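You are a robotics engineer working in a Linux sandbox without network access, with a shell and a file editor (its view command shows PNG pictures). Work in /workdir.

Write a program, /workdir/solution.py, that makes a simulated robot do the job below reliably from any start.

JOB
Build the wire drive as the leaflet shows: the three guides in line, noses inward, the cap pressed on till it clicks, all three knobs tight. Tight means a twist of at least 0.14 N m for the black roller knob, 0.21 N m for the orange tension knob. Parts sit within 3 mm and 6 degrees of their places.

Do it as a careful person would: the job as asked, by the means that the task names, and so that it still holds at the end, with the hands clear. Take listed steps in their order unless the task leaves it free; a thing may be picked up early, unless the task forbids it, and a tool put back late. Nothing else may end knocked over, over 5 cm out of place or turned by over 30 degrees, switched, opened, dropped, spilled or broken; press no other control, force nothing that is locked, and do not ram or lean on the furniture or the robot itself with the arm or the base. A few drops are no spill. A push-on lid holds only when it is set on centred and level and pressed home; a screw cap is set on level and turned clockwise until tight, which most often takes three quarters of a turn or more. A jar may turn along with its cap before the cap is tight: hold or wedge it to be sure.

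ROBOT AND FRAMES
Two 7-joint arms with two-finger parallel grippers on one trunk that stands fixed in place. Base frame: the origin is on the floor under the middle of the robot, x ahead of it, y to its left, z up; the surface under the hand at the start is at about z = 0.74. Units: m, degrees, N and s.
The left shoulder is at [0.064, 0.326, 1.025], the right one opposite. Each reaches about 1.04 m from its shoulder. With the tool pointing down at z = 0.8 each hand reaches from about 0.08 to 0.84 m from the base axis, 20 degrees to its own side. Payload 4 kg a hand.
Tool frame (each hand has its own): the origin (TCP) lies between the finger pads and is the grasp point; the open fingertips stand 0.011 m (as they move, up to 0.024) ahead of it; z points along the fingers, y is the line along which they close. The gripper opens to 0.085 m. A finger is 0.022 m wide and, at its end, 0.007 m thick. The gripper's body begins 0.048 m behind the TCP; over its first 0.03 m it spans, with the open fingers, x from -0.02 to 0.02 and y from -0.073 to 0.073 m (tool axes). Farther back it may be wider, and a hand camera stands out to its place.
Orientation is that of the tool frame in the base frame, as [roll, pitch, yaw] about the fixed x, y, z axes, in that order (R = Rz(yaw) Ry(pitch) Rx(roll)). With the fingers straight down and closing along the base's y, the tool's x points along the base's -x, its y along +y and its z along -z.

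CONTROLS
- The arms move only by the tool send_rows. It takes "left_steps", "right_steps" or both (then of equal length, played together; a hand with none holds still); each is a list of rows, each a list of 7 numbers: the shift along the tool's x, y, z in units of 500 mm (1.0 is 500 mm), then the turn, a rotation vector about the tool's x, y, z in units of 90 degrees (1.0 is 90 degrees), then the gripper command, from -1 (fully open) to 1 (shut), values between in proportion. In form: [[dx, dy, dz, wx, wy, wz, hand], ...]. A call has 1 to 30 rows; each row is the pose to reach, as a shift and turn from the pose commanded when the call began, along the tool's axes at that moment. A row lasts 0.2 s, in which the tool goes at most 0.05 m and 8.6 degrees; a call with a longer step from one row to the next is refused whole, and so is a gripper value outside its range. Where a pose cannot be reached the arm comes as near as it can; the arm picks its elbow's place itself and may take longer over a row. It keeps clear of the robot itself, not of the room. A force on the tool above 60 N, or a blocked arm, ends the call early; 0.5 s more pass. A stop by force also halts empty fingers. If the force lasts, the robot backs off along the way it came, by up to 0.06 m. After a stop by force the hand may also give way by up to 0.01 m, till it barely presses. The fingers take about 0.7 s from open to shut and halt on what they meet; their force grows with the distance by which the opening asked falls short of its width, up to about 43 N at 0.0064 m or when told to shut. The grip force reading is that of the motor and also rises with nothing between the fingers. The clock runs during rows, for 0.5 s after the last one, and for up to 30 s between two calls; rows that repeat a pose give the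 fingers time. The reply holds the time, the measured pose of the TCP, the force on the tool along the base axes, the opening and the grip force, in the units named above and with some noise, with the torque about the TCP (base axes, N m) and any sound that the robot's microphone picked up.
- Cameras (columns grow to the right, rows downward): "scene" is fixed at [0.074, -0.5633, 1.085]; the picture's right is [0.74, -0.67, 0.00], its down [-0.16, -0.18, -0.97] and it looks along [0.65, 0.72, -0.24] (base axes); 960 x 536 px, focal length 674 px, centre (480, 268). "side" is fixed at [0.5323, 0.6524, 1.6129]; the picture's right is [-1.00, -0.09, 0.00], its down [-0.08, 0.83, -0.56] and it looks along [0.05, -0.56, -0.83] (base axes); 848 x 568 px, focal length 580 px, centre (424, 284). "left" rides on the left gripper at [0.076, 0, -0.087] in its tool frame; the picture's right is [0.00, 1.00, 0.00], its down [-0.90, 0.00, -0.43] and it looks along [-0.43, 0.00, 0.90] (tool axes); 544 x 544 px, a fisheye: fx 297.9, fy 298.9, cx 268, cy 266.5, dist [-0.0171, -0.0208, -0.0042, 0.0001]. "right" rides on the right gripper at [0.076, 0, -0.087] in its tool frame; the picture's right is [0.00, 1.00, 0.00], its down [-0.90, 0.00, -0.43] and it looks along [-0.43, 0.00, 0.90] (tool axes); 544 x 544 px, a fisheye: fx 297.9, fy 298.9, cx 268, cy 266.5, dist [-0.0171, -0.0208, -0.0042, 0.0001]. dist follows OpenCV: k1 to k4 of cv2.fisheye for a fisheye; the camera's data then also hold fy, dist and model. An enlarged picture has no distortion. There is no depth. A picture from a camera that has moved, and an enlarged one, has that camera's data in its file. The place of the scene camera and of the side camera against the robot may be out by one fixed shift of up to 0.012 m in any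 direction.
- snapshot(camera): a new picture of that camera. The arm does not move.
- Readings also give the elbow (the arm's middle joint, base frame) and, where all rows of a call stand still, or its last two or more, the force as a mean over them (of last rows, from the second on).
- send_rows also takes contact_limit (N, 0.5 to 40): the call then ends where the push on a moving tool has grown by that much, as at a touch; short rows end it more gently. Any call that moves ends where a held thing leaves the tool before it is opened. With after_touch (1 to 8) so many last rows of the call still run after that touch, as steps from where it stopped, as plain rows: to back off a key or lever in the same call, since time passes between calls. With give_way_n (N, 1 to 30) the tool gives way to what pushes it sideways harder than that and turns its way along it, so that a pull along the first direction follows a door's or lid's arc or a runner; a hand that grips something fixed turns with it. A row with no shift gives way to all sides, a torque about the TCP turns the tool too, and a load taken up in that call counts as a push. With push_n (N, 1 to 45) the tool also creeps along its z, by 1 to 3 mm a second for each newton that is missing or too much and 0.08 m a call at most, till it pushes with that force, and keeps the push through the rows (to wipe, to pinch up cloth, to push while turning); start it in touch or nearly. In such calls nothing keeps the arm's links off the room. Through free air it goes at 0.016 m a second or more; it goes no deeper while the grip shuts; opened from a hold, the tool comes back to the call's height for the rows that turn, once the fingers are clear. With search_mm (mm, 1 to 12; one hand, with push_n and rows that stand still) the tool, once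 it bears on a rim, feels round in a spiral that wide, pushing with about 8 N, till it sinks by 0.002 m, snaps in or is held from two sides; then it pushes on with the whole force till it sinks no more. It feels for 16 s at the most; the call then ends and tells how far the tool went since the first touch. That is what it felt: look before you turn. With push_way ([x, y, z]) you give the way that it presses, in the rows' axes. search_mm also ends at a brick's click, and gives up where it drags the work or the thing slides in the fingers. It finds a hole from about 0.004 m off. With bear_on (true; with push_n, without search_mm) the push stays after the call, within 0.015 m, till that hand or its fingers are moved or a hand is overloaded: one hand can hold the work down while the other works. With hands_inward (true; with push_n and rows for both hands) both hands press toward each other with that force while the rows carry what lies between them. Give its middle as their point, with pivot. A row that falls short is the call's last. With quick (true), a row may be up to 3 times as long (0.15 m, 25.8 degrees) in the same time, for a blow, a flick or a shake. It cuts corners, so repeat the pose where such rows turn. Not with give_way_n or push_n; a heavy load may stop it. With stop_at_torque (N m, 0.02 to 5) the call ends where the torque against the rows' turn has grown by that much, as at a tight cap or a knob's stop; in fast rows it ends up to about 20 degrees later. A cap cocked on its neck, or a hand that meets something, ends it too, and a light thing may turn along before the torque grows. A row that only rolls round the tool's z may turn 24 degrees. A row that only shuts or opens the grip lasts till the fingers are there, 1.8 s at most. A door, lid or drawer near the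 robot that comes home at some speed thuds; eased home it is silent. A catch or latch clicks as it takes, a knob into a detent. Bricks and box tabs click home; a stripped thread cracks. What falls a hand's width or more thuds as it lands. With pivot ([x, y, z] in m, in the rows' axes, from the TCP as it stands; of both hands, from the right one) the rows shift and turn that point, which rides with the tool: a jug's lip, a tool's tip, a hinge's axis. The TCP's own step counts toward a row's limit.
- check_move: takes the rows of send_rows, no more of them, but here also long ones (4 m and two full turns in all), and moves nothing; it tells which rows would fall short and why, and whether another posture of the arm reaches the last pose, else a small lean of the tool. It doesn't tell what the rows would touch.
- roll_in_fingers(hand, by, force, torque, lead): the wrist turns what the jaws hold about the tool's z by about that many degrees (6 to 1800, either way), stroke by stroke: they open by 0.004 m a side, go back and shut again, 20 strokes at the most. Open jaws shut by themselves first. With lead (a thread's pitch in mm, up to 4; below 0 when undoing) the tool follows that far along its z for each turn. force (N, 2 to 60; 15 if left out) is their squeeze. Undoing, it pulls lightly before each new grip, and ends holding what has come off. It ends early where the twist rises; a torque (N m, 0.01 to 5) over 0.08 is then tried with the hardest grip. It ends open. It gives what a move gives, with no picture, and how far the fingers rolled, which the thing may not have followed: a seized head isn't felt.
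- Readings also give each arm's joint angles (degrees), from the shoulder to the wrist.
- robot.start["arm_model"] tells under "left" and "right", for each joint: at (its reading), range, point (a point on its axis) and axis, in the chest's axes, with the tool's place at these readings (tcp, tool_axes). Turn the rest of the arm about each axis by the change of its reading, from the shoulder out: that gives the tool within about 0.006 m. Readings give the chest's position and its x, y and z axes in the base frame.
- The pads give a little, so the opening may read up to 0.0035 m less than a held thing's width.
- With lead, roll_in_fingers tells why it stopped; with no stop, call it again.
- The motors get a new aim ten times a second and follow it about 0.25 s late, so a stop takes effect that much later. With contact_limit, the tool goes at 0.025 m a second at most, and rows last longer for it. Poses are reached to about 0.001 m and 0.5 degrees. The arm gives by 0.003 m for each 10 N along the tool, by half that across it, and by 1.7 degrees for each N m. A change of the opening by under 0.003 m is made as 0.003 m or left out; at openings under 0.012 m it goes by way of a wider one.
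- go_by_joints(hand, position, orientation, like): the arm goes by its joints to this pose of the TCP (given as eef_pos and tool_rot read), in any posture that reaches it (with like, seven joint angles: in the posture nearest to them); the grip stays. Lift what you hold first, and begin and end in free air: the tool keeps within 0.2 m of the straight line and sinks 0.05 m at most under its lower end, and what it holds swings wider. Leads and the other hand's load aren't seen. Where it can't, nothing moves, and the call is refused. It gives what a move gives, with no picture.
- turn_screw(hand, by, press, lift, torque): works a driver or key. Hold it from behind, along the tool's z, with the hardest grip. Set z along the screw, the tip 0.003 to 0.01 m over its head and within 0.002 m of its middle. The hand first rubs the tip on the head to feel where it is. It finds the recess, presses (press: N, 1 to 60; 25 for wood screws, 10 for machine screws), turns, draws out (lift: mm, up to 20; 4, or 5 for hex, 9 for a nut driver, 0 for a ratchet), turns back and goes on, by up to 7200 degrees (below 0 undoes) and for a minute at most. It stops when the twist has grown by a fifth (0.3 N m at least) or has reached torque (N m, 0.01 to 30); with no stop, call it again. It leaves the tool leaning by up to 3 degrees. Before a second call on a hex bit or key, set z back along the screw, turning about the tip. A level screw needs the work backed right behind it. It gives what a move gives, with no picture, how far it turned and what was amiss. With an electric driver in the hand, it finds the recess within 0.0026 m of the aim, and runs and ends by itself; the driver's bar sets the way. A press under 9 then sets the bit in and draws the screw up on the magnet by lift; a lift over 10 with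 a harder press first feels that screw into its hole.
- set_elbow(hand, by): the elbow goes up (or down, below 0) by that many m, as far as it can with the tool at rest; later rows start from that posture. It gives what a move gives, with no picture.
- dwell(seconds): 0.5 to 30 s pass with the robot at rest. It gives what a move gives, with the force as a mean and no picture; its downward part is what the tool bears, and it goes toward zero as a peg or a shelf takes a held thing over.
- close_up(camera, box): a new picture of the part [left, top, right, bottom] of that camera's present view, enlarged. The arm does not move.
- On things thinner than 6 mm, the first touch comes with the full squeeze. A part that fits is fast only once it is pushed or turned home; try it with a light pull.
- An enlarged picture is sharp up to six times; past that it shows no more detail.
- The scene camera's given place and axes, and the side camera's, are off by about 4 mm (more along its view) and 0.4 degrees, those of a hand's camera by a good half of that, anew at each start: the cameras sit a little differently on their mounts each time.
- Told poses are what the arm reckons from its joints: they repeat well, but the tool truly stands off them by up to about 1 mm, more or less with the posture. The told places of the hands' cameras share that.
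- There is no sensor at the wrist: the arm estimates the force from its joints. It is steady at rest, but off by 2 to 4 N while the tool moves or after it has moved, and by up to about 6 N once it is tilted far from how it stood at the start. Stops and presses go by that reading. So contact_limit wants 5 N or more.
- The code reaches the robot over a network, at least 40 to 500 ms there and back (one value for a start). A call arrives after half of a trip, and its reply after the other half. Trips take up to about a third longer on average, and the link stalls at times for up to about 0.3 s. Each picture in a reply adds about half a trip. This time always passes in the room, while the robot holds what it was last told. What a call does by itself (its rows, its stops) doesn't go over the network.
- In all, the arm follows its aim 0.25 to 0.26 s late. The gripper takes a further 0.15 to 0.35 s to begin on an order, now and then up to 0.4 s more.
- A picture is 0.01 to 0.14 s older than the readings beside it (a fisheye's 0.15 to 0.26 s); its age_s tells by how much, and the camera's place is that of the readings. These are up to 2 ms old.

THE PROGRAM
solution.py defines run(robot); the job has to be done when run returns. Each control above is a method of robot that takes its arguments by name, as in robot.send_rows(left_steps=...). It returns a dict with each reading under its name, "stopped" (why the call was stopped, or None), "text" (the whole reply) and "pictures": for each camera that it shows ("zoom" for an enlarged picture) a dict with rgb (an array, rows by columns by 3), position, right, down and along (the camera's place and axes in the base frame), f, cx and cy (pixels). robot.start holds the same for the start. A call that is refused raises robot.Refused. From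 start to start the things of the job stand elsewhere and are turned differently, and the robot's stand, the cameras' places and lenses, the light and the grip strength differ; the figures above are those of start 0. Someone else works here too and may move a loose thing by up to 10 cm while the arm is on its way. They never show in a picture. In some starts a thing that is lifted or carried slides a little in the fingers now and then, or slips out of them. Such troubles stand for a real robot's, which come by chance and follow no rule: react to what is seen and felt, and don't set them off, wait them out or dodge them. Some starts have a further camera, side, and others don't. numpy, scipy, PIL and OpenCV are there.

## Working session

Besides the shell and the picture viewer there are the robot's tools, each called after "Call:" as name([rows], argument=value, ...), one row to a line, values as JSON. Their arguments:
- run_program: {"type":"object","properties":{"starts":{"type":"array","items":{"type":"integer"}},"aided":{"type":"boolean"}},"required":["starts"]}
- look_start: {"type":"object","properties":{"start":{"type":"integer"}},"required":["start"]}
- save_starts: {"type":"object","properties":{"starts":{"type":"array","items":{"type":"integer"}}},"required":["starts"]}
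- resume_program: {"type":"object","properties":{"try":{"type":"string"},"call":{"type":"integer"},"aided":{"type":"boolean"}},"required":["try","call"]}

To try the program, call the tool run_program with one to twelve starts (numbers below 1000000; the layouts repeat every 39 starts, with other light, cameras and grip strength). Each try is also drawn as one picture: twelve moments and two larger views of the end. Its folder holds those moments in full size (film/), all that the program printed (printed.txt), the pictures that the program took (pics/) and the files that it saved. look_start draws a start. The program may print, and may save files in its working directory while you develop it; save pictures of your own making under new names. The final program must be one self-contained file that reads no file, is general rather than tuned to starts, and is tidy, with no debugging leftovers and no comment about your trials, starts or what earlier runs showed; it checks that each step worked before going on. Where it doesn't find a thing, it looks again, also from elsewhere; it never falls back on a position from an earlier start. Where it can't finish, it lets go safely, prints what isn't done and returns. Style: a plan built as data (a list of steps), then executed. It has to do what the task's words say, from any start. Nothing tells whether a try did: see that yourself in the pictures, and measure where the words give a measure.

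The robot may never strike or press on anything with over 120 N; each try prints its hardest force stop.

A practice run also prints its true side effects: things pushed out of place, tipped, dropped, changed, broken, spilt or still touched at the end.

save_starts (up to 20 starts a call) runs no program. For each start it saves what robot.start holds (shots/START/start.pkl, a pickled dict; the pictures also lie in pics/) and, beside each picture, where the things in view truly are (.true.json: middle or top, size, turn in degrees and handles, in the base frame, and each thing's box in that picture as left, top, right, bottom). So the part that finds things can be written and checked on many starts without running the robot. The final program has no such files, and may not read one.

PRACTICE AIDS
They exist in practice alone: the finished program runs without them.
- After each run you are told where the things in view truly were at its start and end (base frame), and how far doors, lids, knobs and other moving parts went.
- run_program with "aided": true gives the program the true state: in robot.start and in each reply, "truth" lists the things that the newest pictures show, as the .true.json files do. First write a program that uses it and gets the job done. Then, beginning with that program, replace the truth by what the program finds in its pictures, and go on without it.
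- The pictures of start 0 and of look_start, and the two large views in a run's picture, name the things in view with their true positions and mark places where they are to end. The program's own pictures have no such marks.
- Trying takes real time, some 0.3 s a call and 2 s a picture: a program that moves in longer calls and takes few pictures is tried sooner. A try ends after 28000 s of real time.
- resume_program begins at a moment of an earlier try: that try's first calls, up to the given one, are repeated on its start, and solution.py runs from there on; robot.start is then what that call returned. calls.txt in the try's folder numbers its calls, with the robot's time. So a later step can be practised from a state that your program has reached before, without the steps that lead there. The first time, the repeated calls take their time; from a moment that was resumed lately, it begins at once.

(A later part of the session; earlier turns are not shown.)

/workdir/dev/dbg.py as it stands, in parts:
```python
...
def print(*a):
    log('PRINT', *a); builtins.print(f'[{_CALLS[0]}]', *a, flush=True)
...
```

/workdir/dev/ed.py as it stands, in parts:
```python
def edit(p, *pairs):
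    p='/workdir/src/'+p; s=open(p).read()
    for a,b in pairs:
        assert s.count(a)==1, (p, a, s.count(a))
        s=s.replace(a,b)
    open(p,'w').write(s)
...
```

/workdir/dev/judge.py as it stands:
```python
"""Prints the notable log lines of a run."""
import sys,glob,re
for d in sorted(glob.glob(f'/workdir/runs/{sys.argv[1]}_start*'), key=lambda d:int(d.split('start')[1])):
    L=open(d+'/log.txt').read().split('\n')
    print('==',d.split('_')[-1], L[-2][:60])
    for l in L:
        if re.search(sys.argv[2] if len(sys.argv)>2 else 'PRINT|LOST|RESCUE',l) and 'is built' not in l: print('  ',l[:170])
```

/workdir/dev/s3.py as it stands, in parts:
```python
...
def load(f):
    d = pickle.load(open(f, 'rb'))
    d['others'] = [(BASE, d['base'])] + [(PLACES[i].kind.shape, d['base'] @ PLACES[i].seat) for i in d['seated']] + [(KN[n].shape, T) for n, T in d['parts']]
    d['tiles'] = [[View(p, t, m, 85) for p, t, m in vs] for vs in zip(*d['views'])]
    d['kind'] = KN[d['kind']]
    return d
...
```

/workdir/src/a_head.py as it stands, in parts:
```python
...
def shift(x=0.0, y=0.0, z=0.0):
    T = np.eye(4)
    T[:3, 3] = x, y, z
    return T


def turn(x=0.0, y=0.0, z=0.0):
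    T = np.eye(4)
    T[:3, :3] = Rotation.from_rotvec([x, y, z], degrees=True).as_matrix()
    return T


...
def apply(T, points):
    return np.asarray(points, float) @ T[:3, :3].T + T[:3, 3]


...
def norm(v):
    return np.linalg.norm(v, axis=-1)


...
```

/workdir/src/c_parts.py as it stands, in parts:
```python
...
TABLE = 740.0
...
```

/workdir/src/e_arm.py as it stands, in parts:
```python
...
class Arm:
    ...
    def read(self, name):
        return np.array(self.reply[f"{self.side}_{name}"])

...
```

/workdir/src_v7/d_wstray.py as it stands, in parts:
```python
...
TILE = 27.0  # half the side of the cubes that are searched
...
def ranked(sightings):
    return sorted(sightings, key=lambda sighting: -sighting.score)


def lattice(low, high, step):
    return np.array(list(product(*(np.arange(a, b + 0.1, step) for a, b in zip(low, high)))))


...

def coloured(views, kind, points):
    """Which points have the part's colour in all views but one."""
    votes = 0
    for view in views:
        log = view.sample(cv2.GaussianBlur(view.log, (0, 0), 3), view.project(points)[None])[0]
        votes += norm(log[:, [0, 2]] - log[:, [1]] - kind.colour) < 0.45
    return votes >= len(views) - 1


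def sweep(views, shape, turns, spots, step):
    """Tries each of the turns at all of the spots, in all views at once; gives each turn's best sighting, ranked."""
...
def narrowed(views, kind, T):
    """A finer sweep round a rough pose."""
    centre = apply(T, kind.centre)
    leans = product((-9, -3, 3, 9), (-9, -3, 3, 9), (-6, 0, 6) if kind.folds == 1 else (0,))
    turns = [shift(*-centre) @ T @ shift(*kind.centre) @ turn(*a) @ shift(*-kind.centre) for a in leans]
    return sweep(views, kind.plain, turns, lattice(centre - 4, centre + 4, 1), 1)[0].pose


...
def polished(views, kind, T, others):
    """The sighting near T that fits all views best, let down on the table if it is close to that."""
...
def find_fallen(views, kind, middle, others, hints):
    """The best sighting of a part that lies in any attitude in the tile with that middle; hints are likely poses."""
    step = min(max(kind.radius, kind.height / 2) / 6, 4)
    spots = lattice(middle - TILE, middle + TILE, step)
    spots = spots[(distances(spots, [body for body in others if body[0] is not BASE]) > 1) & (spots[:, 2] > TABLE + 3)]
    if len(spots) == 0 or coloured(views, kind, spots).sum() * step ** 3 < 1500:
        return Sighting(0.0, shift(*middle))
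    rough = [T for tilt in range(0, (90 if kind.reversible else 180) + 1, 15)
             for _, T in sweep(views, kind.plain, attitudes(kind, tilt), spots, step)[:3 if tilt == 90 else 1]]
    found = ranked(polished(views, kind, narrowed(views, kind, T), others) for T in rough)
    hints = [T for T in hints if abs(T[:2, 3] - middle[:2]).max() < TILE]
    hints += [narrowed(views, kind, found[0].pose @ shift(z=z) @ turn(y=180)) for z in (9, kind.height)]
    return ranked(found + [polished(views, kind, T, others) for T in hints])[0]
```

```bash
cd /workdir && cat dev/k5.py dev/s3.py dev/topple.py; ls runs/029_start198 | head -50
```

```text
exec(open('/workdir/dev/s3.py').read())
ims=[]
for f in sys.argv[1:]:
    d=load(f'/workdir/runs/{f}.pkl'); kind=d['kind']
    c=np.array(d['true'][0][1],float); ms = np.array(d['middles']); i = int(np.argmin(norm(ms[:, :2] - c[:2])))
    s=find_fallen(d['tiles'][i],kind,ms[i],d['others'],d['hints'])
    print(f, round(s.score,2), round(lean(s.pose)), apply(s.pose,kind.centre), d['true'], ms[i], [np.round(v.agreement(kind.shape,s.pose,d['others'],0.4),2) for v in d['tiles'][i]])
    for v in d['tiles'][i]:
        u=v.project(c).astype(int); h=int((kind.radius+12)*v.scale(c))
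        im=overlay(v,[(kind.shape,s.pose,d['others'])],0.55)
        im=cv2.copyMakeBorder(im,h,h,h,h,cv2.BORDER_CONSTANT)[max(u[1],0):u[1]+2*h,max(u[0],0):u[0]+2*h]
        ims.append(cv2.resize(im,(440,440),interpolation=cv2.INTER_CUBIC))
tile(ims,3,'/workdir/pics/t.png')
exec(open('/workdir/dev/lib.py').read())
cv2.setNumThreads(1)
KN = {k.name: k for k in KINDS}
def load(f):
    d = pickle.load(open(f, 'rb'))
    d['others'] = [(BASE, d['base'])] + [(PLACES[i].kind.shape, d['base'] @ PLACES[i].seat) for i in d['seated']] + [(KN[n].shape, T) for n, T in d['parts']]
    d['tiles'] = [[View(p, t, m, 85) for p, t, m in vs] for vs in zip(*d['views'])]
    d['kind'] = KN[d['kind']]
    return d
def job_of(f, d):
    n = int(f.split('start')[1].split('/')[0]) % 39
    job = Job(Fake(n)); job.base = d['base']; job.seated = [PLACES[i] for i in d['seated']]; job.parts = [Part(KN[n], T) for n, T in d['parts']]
    job.bench.bare = (GRID[..., 0] > 380) & (GRID[..., 0] < 800) & (GRID[..., 1] > -350) & (GRID[..., 1] < 550)
    job.bench.room[:] = 100; job.bench.vacant = job.bench.bare.copy()
    return job


# ---- toppling on purpose (development only)
_WANT = [None]
_rests = rests
def rests(kind, grip):
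    if _WANT[0] is None:
        yield from _rests(kind, grip)
    else:
        for cost, T in _rests(kind, grip):
            if abs(lean(T) - _WANT[0]) < 1:
                yield 0, T
_approaches = Job.approaches
_SIGN = [1]
Job.approaches = lambda self, spot: _SIGN[0] * _approaches(self, spot)
def _topple(job, kind, tilt):
    part = job.loose(kind)[0]
    try:
        _WANT[0], _SIGN[0] = 90, -1 if tilt == 180 else 1
        if tilt == 90 and _R[0].random() < 0.5: _SIGN[0] = -1
        job.parts.remove(part)
        job.rescue(kind, part.pose)
        if tilt == 180:
            _WANT[0] = 180
            job.rescue(kind, job.hunt(kind))
    finally:
        _WANT[0], _SIGN[0] = None, 1
def _tumble(job, kind, tilt):
    part = job.loose(kind)[0]
    spot = job.free_spot(70)
    route = job.route(kind, part, [spot @ turn(z=a) for a in range(0, 360, 30)])
    job.take(part, route)
    arm = route.arm
    job.carry(shift(z=_R[0].uniform(70, 130)) @ route.put)
    a = _R[0].uniform(0, 6.28)
    arm.move(nudged(arm.tool, [0, 0, 0, tilt * np.cos(a), tilt * np.sin(a), 0]))
    job.doubts = [arm.tool[:3, 3]]
    job.load = None
    arm.fingers(60)
_R = [None]
def _run(robot):
    job = Job(robot)
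    _R[0] = np.random.default_rng(int(job.arms[0].lens['rgb'].sum()))
    job.persist("survey", job.survey)
    tests = FIXED + [EXTRA[i] for i in _R[0].choice(len(EXTRA), N_EXTRA, replace=False)]
    for how, kind, tilt in tests:
        log('TEST', how.__name__, kind.name, tilt)
        t0 = _T[0]
        try:
            how(job, kind, tilt)
        except (Trouble, Hopeless) as e:
            log('TEST setup', e)
            job.free_hand()
        t1 = _T[0]
        job.failures = []
        try:
            job.persist("gather", job.gather)
            log('TEST ok', kind.name, round(_T[0] - t1), 's')
        except Hopeless as e:
            log('TEST FAILED', kind.name, e)
            job.withdraw()
            job.parts.append(Part(kind, shift(0, 2000, TABLE)))
        job.failures, job.doubts = [], []
        job.parts.sort(key=lambda p: p.pose[1, 3] > 1500)
FIXED = [(_topple, TENSION_KNOB, 180), (_topple, FEED_ROLLER, 90), (_topple, BRIDGE, 90), (_tumble, BRIDGE, 45)]
EXTRA = [(_topple, PINION, 90), (_topple, DRIVE_GEAR, 180), (_topple, INLET_GUIDE, 90), (_tumble, OUTLET_GUIDE, 40), (_tumble, DRIVE_GEAR, 45), (_tumble, PRESSURE_ROLLER, 45)]
N_EXTRA = 2
calls.txt
ex_0126.pkl
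ex_0165.pkl
ex_0197.pkl
ex_0236.pkl
ex_0272.pkl
ex_0312.pkl
ex_0351.pkl
ex_0387.pkl
ex_0440.pkl
ex_0492.pkl
ex_0541.pkl
ex_0633.pkl
ex_0679.pkl
ex_0704.pkl
f0126_399_-36.jpg
f0165_452_-210.jpg
f0197_399_-42.jpg
f0236_452_-209.jpg
f0272_400_-40.jpg
f0312_389_-30.jpg
f0351_478_-115.jpg
f0387_478_-115.jpg
f0440_478_-115.jpg
f0492_478_-115.jpg
f0541_478_-115.jpg
f0679_452_-125.jpg
f0704_496_-100.jpg
film
film.png
log.txt
pics
printed.txt
solution.py
v0006_base.jpg
v0009_id.jpg
v0027_id.jpg
v0028_id.jpg
v0041_id.jpg
v0114_id.jpg
v0185_id.jpg
v0259_id.jpg
v0340_id.jpg
v0356_id.jpg
v0361_id.jpg
v0378_id.jpg
v0392_id.jpg
v0398_id.jpg
v0405_id.jpg
v0406_id.jpg
```

```bash
cd /workdir && ls runs/029_start199/ex* runs/029_start202/ex*; OMP_NUM_THREADS=1 python3 dev/k5.py 029_start198/ex_0351 029_start198/ex_0440 029_start199/$(basename $(ls runs/029_start199/ex* | sed -n 6p) .pkl)
```

```text
runs/029_start199/ex_0131.pkl
runs/029_start199/ex_0172.pkl
runs/029_start199/ex_0212.pkl
runs/029_start199/ex_0246.pkl
runs/029_start199/ex_0275.pkl
runs/029_start199/ex_0311.pkl
runs/029_start199/ex_0353.pkl
runs/029_start199/ex_0399.pkl
runs/029_start199/ex_0434.pkl
runs/029_start199/ex_0484.pkl
runs/029_start199/ex_0570.pkl
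runs/029_start199/ex_0610.pkl
runs/029_start199/ex_0749.pkl
runs/029_start202/ex_0122.pkl
runs/029_start202/ex_0155.pkl
runs/029_start202/ex_0194.pkl
runs/029_start202/ex_0234.pkl
runs/029_start202/ex_0272.pkl
runs/029_start202/ex_0313.pkl
runs/029_start202/ex_0352.pkl
runs/029_start202/ex_0389.pkl
runs/029_start202/ex_0441.pkl
runs/029_start202/ex_0493.pkl
runs/029_start202/ex_0580.pkl
runs/029_start202/ex_0621.pkl
runs/029_start202/ex_0654.pkl
runs/029_start202/ex_0696.pkl
runs/029_start202/ex_0767.pkl
runs/029_start202/ex_0821.pkl
runs/029_start202/ex_0945.pkl
runs/029_start202/ex_0988.pkl
runs/029_start202/ex_1024.pkl
runs/029_start202/ex_1034.pkl
runs/029_start202/ex_1086.pkl
runs/029_start202/ex_1124.pkl
029_start198/ex_0351 0.47 90 [ 482.51 -117.43  773.76] [(351, [479, -119, 767], 90)] [ 478.76 -115.28  750.  ] [array([  0.29, 451.  ]), array([  0.83, 544.  ]), array([  0.28, 488.  ])]
029_start198/ex_0440 0.47 90 [ 482.09 -117.67  774.02] [(440, [479, -119, 767], 90)] [ 478.62 -115.    750.  ] [array([  0.28, 488.  ]), array([  0.82, 545.  ]), array([  0.3, 451. ])]
029_start199/ex_0311 0.42 89 [499.91 175.3  774.46] [(311, [501, 164, 767], 90)] [501.19 167.71 750.  ] [array([  0.28, 489.  ]), array([  0.68, 456.  ]), array([  0.38, 451.  ])]
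```

View /workdir/pics/t.png

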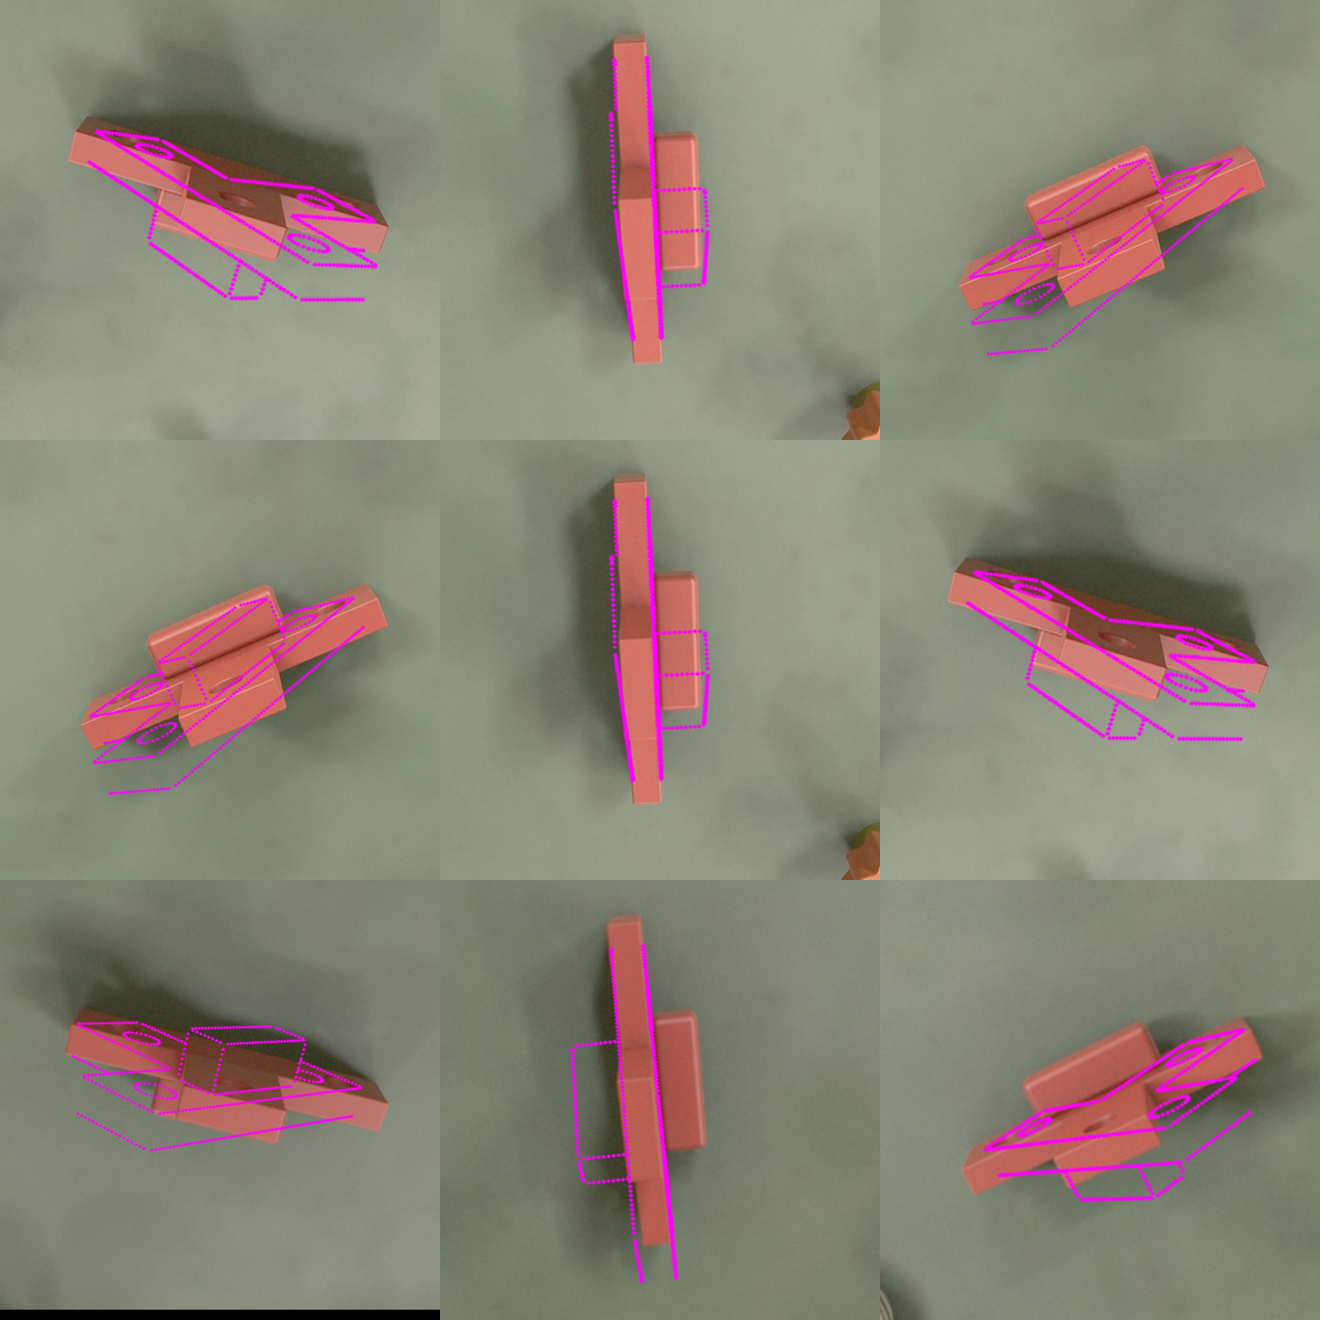

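```bash
cd /workdir && cat > dev/k6.py <<'E'
exec(open('/workdir/dev/s3.py').read())
import time
for f in sys.argv[1:]:
    d=load(f'/workdir/runs/{f}.pkl'); kind=d['kind']
    c=np.array(d['true'][0][1],float); ms = np.array(d['middles']); i = int(np.argmin(norm(ms[:, :2] - c[:2])))
    views=d['tiles'][i]; middle=ms[i]
    step=4; spots = lattice(middle - TILE, middle + TILE, step); spots=spots[spots[:,2]>TABLE+3]
    for n in (24,48):
        t=time.time()
        turns=[turn(z=360 * k / n) @ turn(y=90) @ turn(z=spin) @ shift(*-kind.centre) for k, spin in product(range(n), range(0, 360, 15))]
        r=sweep(views, kind.plain, turns, spots, step)
        print(f,n,round(time.time()-t,1),[(round(s.score,2), round(s.pose[2,1],2), apply(s.pose,kind.centre).round().tolist()) for s in r[:5]])
        up=[(j,round(s.score,2), apply(s.pose,kind.centre).round().tolist()) for j,s in enumerate(r) if s.pose[2,1]>0.99][:2]
        print('   up',up)
        T=r[up[0][0]].pose
        print('   ',polished(views,kind,narrowed(views,kind,T),d['others']).score)
E
OMP_NUM_THREADS=1 python3 dev/k6.py 029_start198/ex_0351 029_start199/ex_0311 029_start202/ex_0389
```

```text
029_start198/ex_0351 24 2.1 [(np.float64(0.61), np.float64(-0.71), [476.0, -106.0, 775.0]), (np.float64(0.58), np.float64(-0.5), [476.0, -106.0, 775.0]), (np.float64(0.57), np.float64(-0.71), [480.0, -110.0, 771.0]), (np.float64(0.56), np.float64(1.0), [480.0, -118.0, 755.0]), (np.float64(0.56), np.float64(-0.71), [468.0, -114.0, 771.0])]
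   up [(3, np.float64(0.56), [480.0, -118.0, 755.0]), (16, np.float64(0.52), [472.0, -110.0, 759.0])]
    0.7477417042306456
029_start198/ex_0351 48 4.2 [(np.float64(0.61), np.float64(-0.71), [476.0, -106.0, 775.0]), (np.float64(0.58), np.float64(-0.5), [476.0, -106.0, 775.0]), (np.float64(0.57), np.float64(-0.71), [480.0, -110.0, 771.0]), (np.float64(0.56), np.float64(1.0), [480.0, -118.0, 755.0]), (np.float64(0.56), np.float64(-0.71), [468.0, -114.0, 771.0])]
   up [(3, np.float64(0.56), [480.0, -118.0, 755.0]), (20, np.float64(0.52), [472.0, -110.0, 759.0])]
    0.7477417042306456
029_start199/ex_0311 24 2.2 [(np.float64(0.58), np.float64(-0.71), [510.0, 169.0, 771.0]), (np.float64(0.58), np.float64(-0.71), [498.0, 173.0, 771.0]), (np.float64(0.57), np.float64(-0.87), [506.0, 169.0, 775.0]), (np.float64(0.57), np.float64(-0.71), [506.0, 173.0, 771.0]), (np.float64(0.56), np.float64(-0.71), [502.0, 173.0, 771.0])]
   up [(5, np.float64(0.56), [502.0, 165.0, 763.0]), (35, np.float64(0.48), [502.0, 177.0, 763.0])]
    0.573829122967775
029_start199/ex_0311 48 3.8 [(np.float64(0.58), np.float64(-0.71), [510.0, 169.0, 771.0]), (np.float64(0.58), np.float64(-0.71), [510.0, 169.0, 771.0]), (np.float64(0.58), np.float64(-0.71), [498.0, 173.0, 771.0]), (np.float64(0.57), np.float64(-0.71), [498.0, 173.0, 771.0]), (np.float64(0.57), np.float64(-0.87), [506.0, 169.0, 775.0])]
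   up [(7, np.float64(0.56), [502.0, 165.0, 763.0]), (67, np.float64(0.49), [502.0, 165.0, 759.0])]
    0.573829122967775
029_start202/ex_0389 24 2.2 [(np.float64(0.55), np.float64(-0.5), [586.0, -121.0, 775.0]), (np.float64(0.55), np.float64(-0.71), [582.0, -117.0, 771.0]), (np.float64(0.55), np.float64(-0.5), [574.0, -121.0, 775.0]), (np.float64(0.55), np.float64(-0.71), [570.0, -117.0, 771.0]), (np.float64(0.53), np.float64(-0.71), [578.0, -125.0, 771.0])]
   up [(16, np.float64(0.49), [574.0, -125.0, 763.0]), (21, np.float64(0.48), [574.0, -121.0, 755.0])]
    0.7962245277018831
029_start202/ex_0389 48 4.2 [(np.float64(0.61), np.float64(-0.71), [570.0, -125.0, 771.0]), (np.float64(0.59), np.float64(-0.5), [570.0, -121.0, 775.0]), (np.float64(0.58), np.float64(1.0), [570.0, -125.0, 755.0]), (np.float64(0.58), np.float64(-0.71), [574.0, -125.0, 771.0]), (np.float64(0.56), np.float64(0.87), [570.0, -121.0, 775.0])]
   up [(2, np.float64(0.58), [570.0, -125.0, 755.0]), (34, np.float64(0.49), [582.0, -117.0, 755.0])]
    0.796281627248881
```

```bash
cd /workdir && cat > /tmp/e.py <<'E'
exec(open('/workdir/dev/ed.py').read())
edit('/workdir/src/d_wstray.py',
('''def coloured(''','''def sides(kind):
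    """For each flat side of a part that is not round, the ways in which it can lie on that."""
    return [[turn(z=a) @ turn(y=90) @ turn(z=spin) @ shift(*-kind.centre) for a in range(0, 360, 5)]
            for spin in range(0, 360, 90) if kind.folds == 1]


def coloured('''),
('''    found = ranked(polished(views, kind, narrowed''','''    rough += [T for turns in sides(kind) for _, T in sweep(views, kind.plain, turns, spots, step)[:2]]
    found = ranked(polished(views, kind, narrowed'''))
E
cat dev/ed.py | head -20; python3 /tmp/e.py && ./build.sh dev/dbg.py && time OMP_NUM_THREADS=1 python3 dev/k5.py 029_start198/ex_0351 029_start199/ex_0311 029_start202/ex_0389  029_start199/ex_0353
```

```text
def edit(p, *pairs):
    p='/workdir/src/'+p; s=open(p).read()
    for a,b in pairs:
        assert s.count(a)==1, (p, a, s.count(a))
        s=s.replace(a,b)
    open(p,'w').write(s)
def between(p, a, b, new):
    p='/workdir/src/'+p; s=open(p).read()
    i=s.index(a); j=s.index(b, i) if b else len(s)
    open(p,'w').write(s[:i]+new+s[j:])Traceback (most recent call last):
  File "/tmp/e.py", line 2, in <module>
    edit('/workdir/src/d_wstray.py',
    ~~~~^^^^^^^^^^^^^^^^^^^^^^^^^^^^
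    ('''def coloured(''','''def sides(kind):
    ^^^^^^^^^^^^^^^^^^^^^^^^^^^^^^^^^^^^^^^^
    ...<6 lines>...
    ('''    found = ranked(polished(views, kind, narrowed''','''    rough += [T for turns in sides(kind) for _, T in sweep(views, kind.plain, turns, spots, step)[:2]]
    ^^^^^^^^^^^^^^^^^^^^^^^^^^^^^^^^^^^^^^^^^^^^^^^^^^^^^^^^^^^^^^^^^^^^^^^^^^^^^^^^^^^^^^^^^^^^^^^^^^^^^^^^^^^^^^^^^^^^^^^^^^^^^^^^^^^^^^^^^^^^^^^^^^^^^^^^^^^^^^^^^^
        found = ranked(polished(views, kind, narrowed'''))
        ^^^^^^^^^^^^^^^^^^^^^^^^^^^^^^^^^^^^^^^^^^^^^^^^^^
  File "<string>", line 2, in edit
FileNotFoundError: [Errno 2] No such file or directory: '/workdir/src//workdir/src/d_wstray.py'
```

View /workdir/pics/t.png

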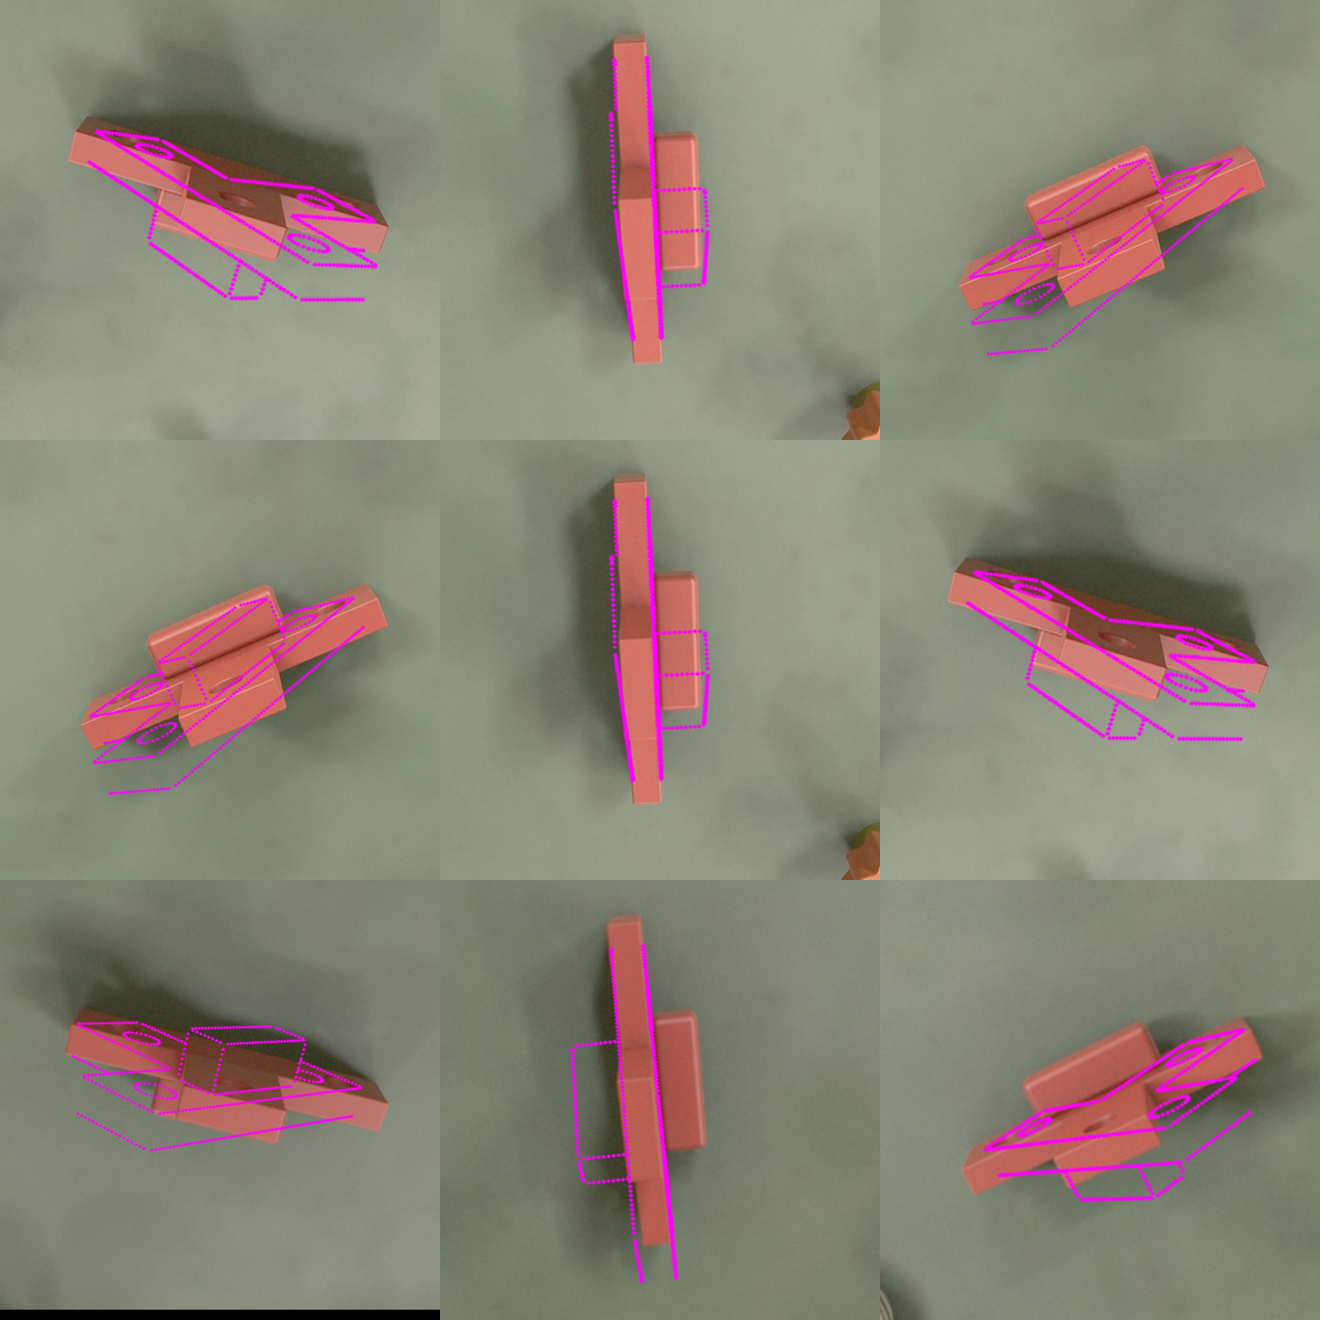

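```bash
cd /workdir && sed -i "s#'/workdir/src/d_wstray.py'#'d_wstray.py'#" /tmp/e.py && python3 /tmp/e.py && ./build.sh dev/dbg.py && time OMP_NUM_THREADS=1 python3 dev/k5.py 029_start198/ex_0351 029_start199/ex_0311 029_start202/ex_0389  029_start199/ex_0353
```

```text
029_start198/ex_0351 0.77 90 [ 479.54 -118.97  758.56] [(351, [479, -119, 767], 90)] [ 478.76 -115.28  750.  ] [array([  0.77, 448.  ]), array([  0.89, 549.  ]), array([  0.73, 499.  ])]
029_start199/ex_0311 0.76 90 [501.25 162.92 758.82] [(311, [501, 164, 767], 90)] [501.19 167.71 750.  ] [array([  0.79, 447.  ]), array([  0.9, 492. ]), array([  0.69, 499.  ])]
029_start202/ex_0389 0.8 90 [ 572.37 -126.04  758.59] [(389, [573, -126, 767], 90)] [ 573.47 -121.67  750.  ] [array([  0.87, 474.  ]), array([  0.81, 446.  ]), array([  0.81, 512.  ])]
029_start199/ex_0353 0.76 90 [504.52 163.02 758.63] [(353, [504, 164, 767], 90)] [504.   168.09 750.  ] [array([  0.68, 499.  ]), array([  0.87, 519.  ]), array([  0.77, 448.  ])]
real	2m0.675s
user	2m0.502s
sys	0m0.081s
```

```bash
cd /workdir && python3 dev/judge.py 029 'TEST (ok|FAIL|setup)|PRINT' 2>/dev/null | sed -n '/start202/,$p' | cut -c1-150; sed -n '300,356p' runs/029_start205/calls.txt | cut -c1-220
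```

```text
== start202 [1124 2648s] TEST ok geared pressure roller 367 s
   [234 544s] TEST ok orange tension knob 243 s
   [272 644s] TEST ok grooved feed roller 26 s
   [352 848s] TEST ok red pressure bridge 145 s
   [416 1039s] PRINT gather: the fingers did not close on it as they should
   [473 1197s] PRINT gather: the fingers did not close on it as they should
   [633 1512s] PRINT gather: the fingers did not close on it as they should
   [919 2167s] TEST FAILED red pressure bridge the red pressure bridge is not to be seen
   [926 2202s] TEST setup the left hand does not get to its pose
   [945 2241s] TEST ok brass pinion 38 s
   [1002 2363s] PRINT gather: the left hand does not get to its pose
   [1124 2648s] TEST ok geared pressure roller 367 s
== start205 [982 2372s] TEST _tumble red pressure bridge 45
   [264 580s] TEST ok orange tension knob 222 s
   [311 728s] PRINT gather: the left hand was stopped in row 1 (left hand): the force on the tool passed its limit at 60 N (the readings are from afte
   [352 829s] PRINT gather: the left hand was stopped in row 1 (left hand): the force on the tool passed its limit at 65 N (the readings are from afte
   [458 1067s] TEST ok grooved feed roller 414 s
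   [525 1275s] PRINT gather: the fingers did not close on it as they should
   [594 1476s] PRINT gather: the fingers did not close on it as they should
   [669 1686s] PRINT gather: the fingers did not close on it as they should
   [978 2366s] TEST FAILED red pressure bridge the red pressure bridge is not to be seen
== start209 [784 2199s] TEST ok brass outlet guide 141 s
   [177 465s] PRINT gather: the fingers did not close on it as they should
   [268 715s] TEST ok orange tension knob 346 s
   [353 953s] TEST ok grooved feed roller 164 s
   [353 953s] TEST setup no hand can get at the red pressure bridge
   [375 1029s] TEST ok red pressure bridge 43 s
   [398 1096s] PRINT gather: the right hand does not get to its pose
   [414 1136s] TEST ok red pressure bridge 48 s
   [708 2004s] TEST ok black drive gear 435 s
   [784 2199s] TEST ok brass outlet guide 141 s
== start211 [571 1515s] TEST ok blue inlet guide 151 s
   [236 600s] TEST ok orange tension knob 235 s
   [326 844s] TEST ok grooved feed roller 171 s
   [326 844s] TEST setup no hand can get at the red pressure bridge
   [368 974s] TEST ok red pressure bridge 104 s
   [387 1031s] PRINT gather: the right hand does not get to its pose
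   [406 1068s] TEST ok red pressure bridge 39 s
   [496 1300s] TEST ok brass pinion 153 s
   [571 1515s] TEST ok blue inlet guide 151 s
== start214 [657 1685s] TEST ok black drive gear 33 s
   [177 419s] PRINT gather: the fingers did not close on it as they should
   [273 664s] TEST ok orange tension knob 320 s
   [352 883s] TEST ok grooved feed roller 159 s
   [423 1072s] PRINT gather: the fingers did not close on it as they should
   [505 1304s] TEST ok red pressure bridge 369 s
   [547 1409s] TEST ok red pressure bridge 40 s
   [615 1589s] TEST ok brass outlet guide 126 s
   [657 1685s] TEST ok black drive gear 33 s
300 692.0 s send_rows
301 692.7 s send_rows
302 692.8 s close_up
303 714.0 s send_rows
304 717.3 s send_rows
305 718.1 s send_rows
306 718.8 s send_rows
307 723.6 s send_rows
308 725.6 s send_rows
309 726.4 s send_rows
310 727.1 s send_rows
311 728.4 s send_rows
312 729.7 s send_rows
313 733.3 s send_rows
314 734.6 s send_rows
315 739.0 s send_rows
316 739.8 s send_rows
317 742.8 s send_rows
318 743.5 s send_rows
319 743.6 s snapshot
320 744.8 s close_up
321 751.7 s close_up
322 758.5 s send_rows
323 759.2 s send_rows
324 760.0 s send_rows
325 760.8 s send_rows
326 760.8 s close_up
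327 763.0 s send_rows
328 766.5 s go_by_joints
329 770.4 s send_rows
330 771.2 s send_rows
331 771.2 s close_up
332 775.2 s send_rows
333 776.0 s send_rows
334 776.0 s close_up
335 783.2 s send_rows
336 786.5 s go_by_joints
337 790.5 s send_rows
338 791.2 s send_rows
339 791.3 s snapshot
340 792.5 s close_up
341 797.5 s send_rows
342 798.2 s send_rows
343 798.3 s snapshot
344 799.5 s close_up
345 819.1 s send_rows
346 819.9 s send_rows
347 824.1 s send_rows
348 825.9 s send_rows
349 826.6 s send_rows
350 827.4 s send_rows
351 828.1 s send_rows
352 829.3 s send_rows
353 830.8 s send_rows
354 833.8 s send_rows
355 835.1 s send_rows
356 839.5 s send_rows
```

```bash
cd /workdir && grep -nE '^\[(2[89][0-9]|3[0-6][0-9]) ' runs/029_start205/log.txt | cut -c1-260 | head -60
```

```text
115:[281 653s] HUNT grooved feed roller [array([445.28, -93.3 , 762.04])]
116:[283 661s]   call go_by_joints heard None None {} [ 494.7  -64.3 1000.4] [ 41.4  40.8  -1.5  55.4   1.   83.9 116.9] [ 0.8 -1.2 -0.4]
117:[290 672s]   identify [448.15 -88.48] 380.0 [ 0.06 -0.14] none [('centre guide', 0.0, 0), ('ow shaft cap', 0.15, 116)] v0290_id
118:[290 672s] SCAN (array([445.28, -93.3 ]), 0) 14 False
119:[302 693s]   fallen? grooved feed roller [448.15 -88.48 750.  ] 0.59 lean 90.53 [448.23 -89.09 759.04] f0302_448_-88 5 s
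120:[302 693s] EXAMINED grooved feed roller 1 0.59 lean 90.53 [448.23 -89.09 759.04] TRUE [(302, [449, -89, 758], 90)]
121:[302 693s] HUNTED grooved feed roller 90.53 [448.23 -89.09 759.04] TRUE [(302, [449, -89, 758], 90)]
122:[302 693s] RESCUE grooved feed roller 8 6.79 left Grip(heading=0, width=38, low=1, high=9.5, x=0.0, y=0.0, axial=False) -135 slants 45.53 45.0 [-26.77  72.39   0.    49.94 -36.62  87.53  44.94] [ -29.1    73.      0.     48.14  -37.42   86.85 -132.65] to l
123:[311 728s]   call send_rows heard None stopped in row 1 (left hand): the force on the tool passed its limit at 60 N (the readings are from after the stop); the commanded pose is now the measured one {} [485.7 -59.9 775.5] [ 30.7  74.8  19.   43.9 -50.7  98
124:[311 728s] PRINT gather: the left hand was stopped in row 1 (left hand): the force on the tool passed its limit at 60 N (the readings are from after the stop); the commanded pose is now the measured one
125:[311 728s] FREE HAND [485.7 -59.9 775.5] 46.4 None
126:[313 733s] HUNT grooved feed roller [array([453.43, -86.11, 758.98])]
127:[320 744s]   identify [170.71   7.11] 2620.0 [ 0.08 -0.08] none [('centre guide', 0.0, 0), ('ow shaft cap', 0.08, 118)] v0320_id
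128:[321 744s]   identify [447.94 -89.39] 404.0 [ 0.06 -0.14] none [(' inlet guide', 0.42, 168), ('outlet guide', 0.42, 168)] v0321_id
129:[321 744s] SCAN (array([453.43, -86.11]), 0) 14 False
130:[328 766s]   call go_by_joints heard None None {} [459.2 -98.9 999.9] [ 30.5  22.9   0.9  86.3  -0.3  70.7 112.4] [-2.2 -0.7 -1.8]
131:[334 776s]   fallen? grooved feed roller [447.94 -89.39 750.  ] 0.55 lean 89.69 [448.17 -89.1  759.03] f0334_447_-89 5 s
132:[334 776s] EXAMINED grooved feed roller 1 0.47 lean 89.69 [448.17 -89.1  759.03] TRUE [(334, [449, -89, 758], 90)]
133:[336 786s]   call go_by_joints heard None None {} [ 445.8  -75.  1000.2] [  32.8   23.1   -0.5   85.8    0.    71.  -111.7] [-2.3  0.5 -1.5]
134:[340 791s]   identify [443.06 -90.93] 576.0 [ 0.06 -0.12] none [('centre guide', 0.0, 0), ('ow shaft cap', 0.29, 118)] v0340_id
135:[340 791s] SCAN ((570, -50), 0) 14 False
136:[344 798s]   identify [444.44 -78.79] 576.0 [ 0.04 -0.13] none [(' inlet guide', 0.4, 196), ('outlet guide', 0.4, 196)] v0344_id
137:[344 798s] SCAN ((550, -320), 0) 14 False
138:[344 798s] HUNTED grooved feed roller 89.69 [448.17 -89.1  759.03] TRUE [(344, [449, -89, 758], 90)]
139:[344 798s] RESCUE grooved feed roller 8 8.05 left Grip(heading=0, width=38, low=2.5, high=11, x=0.0, y=0.0, axial=False) 45 slants 44.69 45.0 [-26.98  71.81   0.    50.35 -36.05  87.05  45.11] [ -28.99   73.12    0.     47.86  -37.36   87.04 -132.62] to le
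140:[352 829s]   call send_rows heard None stopped in row 1 (left hand): the force on the tool passed its limit at 65 N (the readings are from after the stop); the commanded pose is now the measured one {} [496.9 -66.  804.2] [ 26.5  68.9   1.8  46.3 -33.6  90
141:[352 829s] PRINT gather: the left hand was stopped in row 1 (left hand): the force on the tool passed its limit at 65 N (the readings are from after the stop); the commanded pose is now the measured one
142:[352 829s] FREE HAND [496.9 -66.  804.2] 46.4 None
143:[354 834s] HUNT grooved feed roller [array([442.96, -92.08, 759.  ])]
144:[361 844s]   identify [448.42 -89.05] 396.0 [ 0.06 -0.13] none [(' inlet guide', 0.4, 168), ('outlet guide', 0.4, 168)] v0361_id
145:[361 844s] SCAN (array([442.96, -92.08]), 0) 14 False
146:[367 859s]   call go_by_joints heard None None {} [ 460.1  -98.5 1000. ] [ 31.2  23.1   1.6  85.9  -0.4  71.  112.3] [-0.2  0.7  0.6]
```

```bash
cd /workdir && sed -n '122,123p;139,140p' runs/029_start205/log.txt; grep -n "BASE\|base" runs/029_start205/log.txt | head -5 | cut -c1-200; grep -n "does not get" -B3 runs/029_start2{09,11}/log.txt runs/029_start199/log.txt runs/029_start202/log.txt| cut -c1-330; cat dev/dbg.py | head -80
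```

```text
[302 693s] RESCUE grooved feed roller 8 6.79 left Grip(heading=0, width=38, low=1, high=9.5, x=0.0, y=0.0, axial=False) -135 slants 45.53 45.0 [-26.77  72.39   0.    49.94 -36.62  87.53  44.94] [ -29.1    73.      0.     48.14  -37.42   86.85 -132.65] to lean 180.0
[311 728s]   call send_rows heard None stopped in row 1 (left hand): the force on the tool passed its limit at 60 N (the readings are from after the stop); the commanded pose is now the measured one {} [485.7 -59.9 775.5] [ 30.7  74.8  19.   43.9 -50.7  98.6 -42. ] [-1.4  0.9  2.5]
[344 798s] RESCUE grooved feed roller 8 8.05 left Grip(heading=0, width=38, low=2.5, high=11, x=0.0, y=0.0, axial=False) 45 slants 44.69 45.0 [-26.98  71.81   0.    50.35 -36.05  87.05  45.11] [ -28.99   73.12    0.     47.86  -37.36   87.04 -132.62] to lean 0.0
[352 829s]   call send_rows heard None stopped in row 1 (left hand): the force on the tool passed its limit at 65 N (the readings are from after the stop); the commanded pose is now the measured one {} [496.9 -66.  804.2] [ 26.5  68.9   1.8  46.3 -33.6  90.3 -46.9] [-2.8 -1.6  2.4]
1:[6 12s]   base <genexpr> 0.53 [-0.28 -0.84 -0.27 -0.4   0.1  -0.39] v0006_base
2:[6 12s]   base <genexpr> 0.06 [-0.75  2.63  2.59  0.03 -0.06  1.04] v0006_base
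40:[75 152s]   base calibrate 0.8 [-4.79 -1.28  2.71  0.37  0.16  0.18] 
41:[80 159s]   base calibrate 0.75 [-1.44 -0.42  2.08 -0.49 -0.1   0.1 ] 
42:[85 163s]   base calibrate 0.73 [-1.34  0.23  3.39 -0.4  -0.08 -0.35] 
runs/029_start209/log.txt-167-[387 1075s]   take red pressure bridge 0.87 341 [ 0.16 -0.26 -0.    0.    0.   -0.11] depth 0.76 v0387_take
runs/029_start209/log.txt-168-[387 1075s]   gripped 10.0 36.1 [-0.16 -0.14  0.4  -0.1   0.12  0.11] 
runs/029_start209/log.txt-169-[395 1088s] HUNT red pressure bridge [array([ 609.3, -209.9,  894.3])]
runs/029_start209/log.txt:170:[398 1096s] PRINT gather: the right hand does not get to its pose
--
runs/029_start211/log.txt-152-[380 1019s]   take red pressure bridge 0.86 337 [ 0.02 -0.59 -0.    0.   -0.   -0.32] depth 1.22 v0380_take
runs/029_start211/log.txt-153-[380 1019s]   gripped 10.1 19.9 [ 0.4  -0.12  0.2   0.16 -0.31  0.32] ('true', array([ -0.36, -17.43,  24.93]), 0)
runs/029_start211/log.txt-154-[385 1029s] HUNT red pressure bridge [array([ 540.1, -160.8,  895.7])]
runs/029_start211/log.txt:155:[387 1031s] PRINT gather: the right hand does not get to its pose
--
runs/029_start199/log.txt-173-[415 1091s] SCAN ((800, 200), 0) 14 False
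runs/029_start199/log.txt-174-[415 1091s] HUNTED red pressure bridge 88.92 [508.28 174.08 773.71] TRUE [(415, [504, 164, 767], 90)]
runs/029_start199/log.txt-175-[415 1091s] RESCUE red pressure bridge 8 11.08 left Grip(heading=90, width=10.5, low=10.5, high=19, x=0.0, y=0.0, axial=False) 45 slants 56.5 45.0 [  3.67  72.29   0.    56.64 -31.82  99.21  80.43] [ -37.13   77.78    0.     34.78  -40.66   89.   -121.68] to lean 0.0
runs/029_start199/log.txt:176:[417 1113s] PRINT gather: the left hand does not get to its pose
--
runs/029_start202/log.txt-348-[924 2174s] RESCUE brass pinion 3 inf
runs/029_start202/log.txt-349-[924 2174s] RESCUE brass pinion 12 inf
runs/029_start202/log.txt-350-[924 2174s] RESCUE brass pinion 20 19.08 left Grip(heading=0, width=27, low=2.5, high=10, x=0.0, y=0.0, axial=False) 60 slants 60.0 30.0 [ -36.72   61.88    0.    131.98   72.21   54.79 -164.72] [-21.05  70.82   0.    42.94   4.48  95.92  -8.23] to lean 90.0
runs/029_start202/log.txt:351:[926 2202s] TEST setup the left hand does not get to its pose
--
runs/029_start202/log.txt-380-[988 2320s] EXAMINED geared pressure roller 1 0.58 lean 179.23 [ 612.9  -217.66  751.25] TRUE [(988, [613, -218, 751], 180)]
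runs/029_start202/log.txt-381-[988 2320s] HUNTED geared pressure roller 179.23 [ 612.9  -217.66  751.25] TRUE [(988, [613, -218, 751], 180)]
runs/029_start202/log.txt-382-[988 2320s] RESCUE geared pressure roller 8 25.15 left Grip(heading=0, width=40, low=0, high=10, x=0.0, y=0.0, axial=False) -120 slants 59.23 30.0 [ -23.89   84.62    0.     32.12  -63.9    72.21 -110.93] [-20.99  69.57   0.    44.97   4.51  95.13  -8.22] to lean 90.0
runs/029_start202/log.txt:383:[1002 2363s] PRINT gather: the left hand does not get to its pose


# ---- development hooks
import pickle, time, json, os, builtins
np.set_printoptions(precision=2, suppress=True, linewidth=200)
_N = [0]; _CALLS = [0]; _T = [0]; _TRUTH = [None]; _LINES = []; _JOB = [None]; _VIEWS = []
def log(*a):
    _LINES.append(f'[{_CALLS[0]} {_T[0]:.0f}s] ' + ' '.join(str(round(x, 2) if isinstance(x, float) else x) for x in a))
def print(*a):
    log('PRINT', *a); builtins.print(f'[{_CALLS[0]}]', *a, flush=True)
def _draw(v, items, tag):
    im = np.ascontiguousarray((255 * (v.picture['rgb'] / 255.) ** 0.7).astype(np.uint8))
    for shape, T, others in items:
        for u in v.edges(shape, T, others)[1]:
            cv2.circle(im, tuple(np.round(u * 16).astype(int)), 12, (255, 0, 255), -1, cv2.LINE_AA, 4)
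    name = f"v{_CALLS[0]:04d}_{tag}"
    cv2.imwrite(name + '.jpg', im[..., ::-1], [cv2.IMWRITE_JPEG_QUALITY, 80])
    return name
import sys
def _who(n=2):
    return sys._getframe(n).f_code.co_name
_locate = locate
_ID = []
def locate(view, kind, guess, others, spread, swing):
    r = _locate(view, kind, guess, others, spread, swing)
    who = _who()
    if who == 'identify':
        _ID.append((view, kind, r, others))
    else:
        log(' ', who, kind.name, float(r[1]), r[2], gap(guess, r[0]), 'depth', float(_X[0][6]), _draw(view, [(kind.shape, r[0], others)], who))
    return r
_locate_base = locate_base
def locate_base(view, guess, others, spread, swing):
    r = _locate_base(view, guess, others, spread, swing)
    log('  base', _who(), float(r[1]), gap(guess, r[0]), _draw(view, [(BASE, r[0], others)], 'base') if r[1] < 0.55 or not swing else '')
    return r
_adjust = adjust
_X = [None]
def adjust(*a):
    _X[0] = _adjust(*a); return _X[0]
_refine = refine
def refine(view, shape, T, sigma, others, *a, **k):
    r = _refine(view, shape, T, sigma, others, *a, **k)
    if _who(3) == 'check_hold':
        job = _JOB[0]
        log('  hold-fit', gap(inv(job.load.held), inv(view.tool) @ r.pose), 'depth', float(_X[0][6]), float(r.score), job.load.arm.opening, _draw(view, [(shape, r.pose, others)], 'hold'), _true_in_hand(view))
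    return r
def _true_in_hand(view):
    job = _JOB[0]
    for t in _TRUTH[0] or []:
        if t['name'] == job.load.kind.name and norm(np.array(t['centre']) * 1000 - view.tool[:3, 3]) < 45:
            return 'true', apply(inv(view.tool), np.array(t['centre']) * 1000), t['tilt']
    return ''
def _wrap(cls, name, after=None, before=None):
    f = getattr(cls, name)
    def g(self, *a, **k):
        if before: before(self, *a, **k)
        r = f(self, *a, **k)
        if after: after(self, r, *a, **k)
        return r
    g.__name__ = name
    setattr(cls, name, g)
def _ident(self, r, arm, blob):
    best = sorted(_ID, key=lambda x: -x[2][2] * (x[2][1] - 0.3))
    new = len(self.parts) > _N[0]
    log('  identify', blob.point[:2], blob.area, blob.colour, 'NEW ' + self.parts[-1].kind.name if new else 'none', [(x[1].name[-12:], round(float(x[2][1]), 2), x[2][2]) for x in best[:2]],
        _draw(best[0][0], [(best[0][1].shape, best[0][2][0], best[0][3])], 'id') if best and not new else '')
    _ID.clear()
_wrap(Job, 'identify', _ident, lambda self, *a: _N.__setitem__(0, len(self.parts)))
_wrap(Job, 'scan', lambda self, r, *a: log('SCAN', a, len(self.parts), self.complete()))
_wrap(Job, 'calibrate', lambda self, r, arm: log('CAL', arm.side, gap(arm.told_mount, arm.mount)))
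_wrap(Job, 'take', lambda self, r, p, rt: log('  gripped', rt.arm.opening, rt.arm.read('finger_force'), gap(rt.hold.tool, self.load.held), _true_in_hand(rt.arm)) if False else log('  gripped', rt.arm.opening, rt.arm.read('finger_force'), gap(rt.hold.tool, self.load.held), _true_in_hand(type('V', (), dict(tool=rt.arm.tool)))),
      lambda self, p, rt: log('TAKE', p.kind.name, p.pose[:2, 3], float(rt.cost), rt.arm.side, rt.hold.tilt, rt.hold.grip, 'rolls', float(rt.arm.wrist_roll(rt.take)), float(rt.arm.wrist_roll(rt.put))))
_wrap(Job, 'set_down', before=lambda self, t: log('SET DOWN', t[:3, 3]))
_wrap(Job, 'reach_for', lambda self, r, *a: log('REACH', a[0].kind.name, r[0].arm.side, r[0].hold.tilt, float(r[0].cost)))
_wrap(Job, 'stroke', lambda self, r, *a: log('  stroke', float(a[3]), float(a[4]), (r or '')[:20]))
_wrap(Job, 'sight_knob', lambda self, r, arm, place: log('  knob', gap(self.base @ place.seat, r)))
_wrap(Job, 'holds_fast', lambda self, r, *a: log('  holds_fast', r))
_wrap(Job, 'leeway', lambda self, r, *a: log('  leeway', r))
_wrap(Job, 'free_hand', before=lambda self: log('FREE HAND', self.active.tool[:3, 3], self.active.opening, self.load and self.load.kind.name))
```

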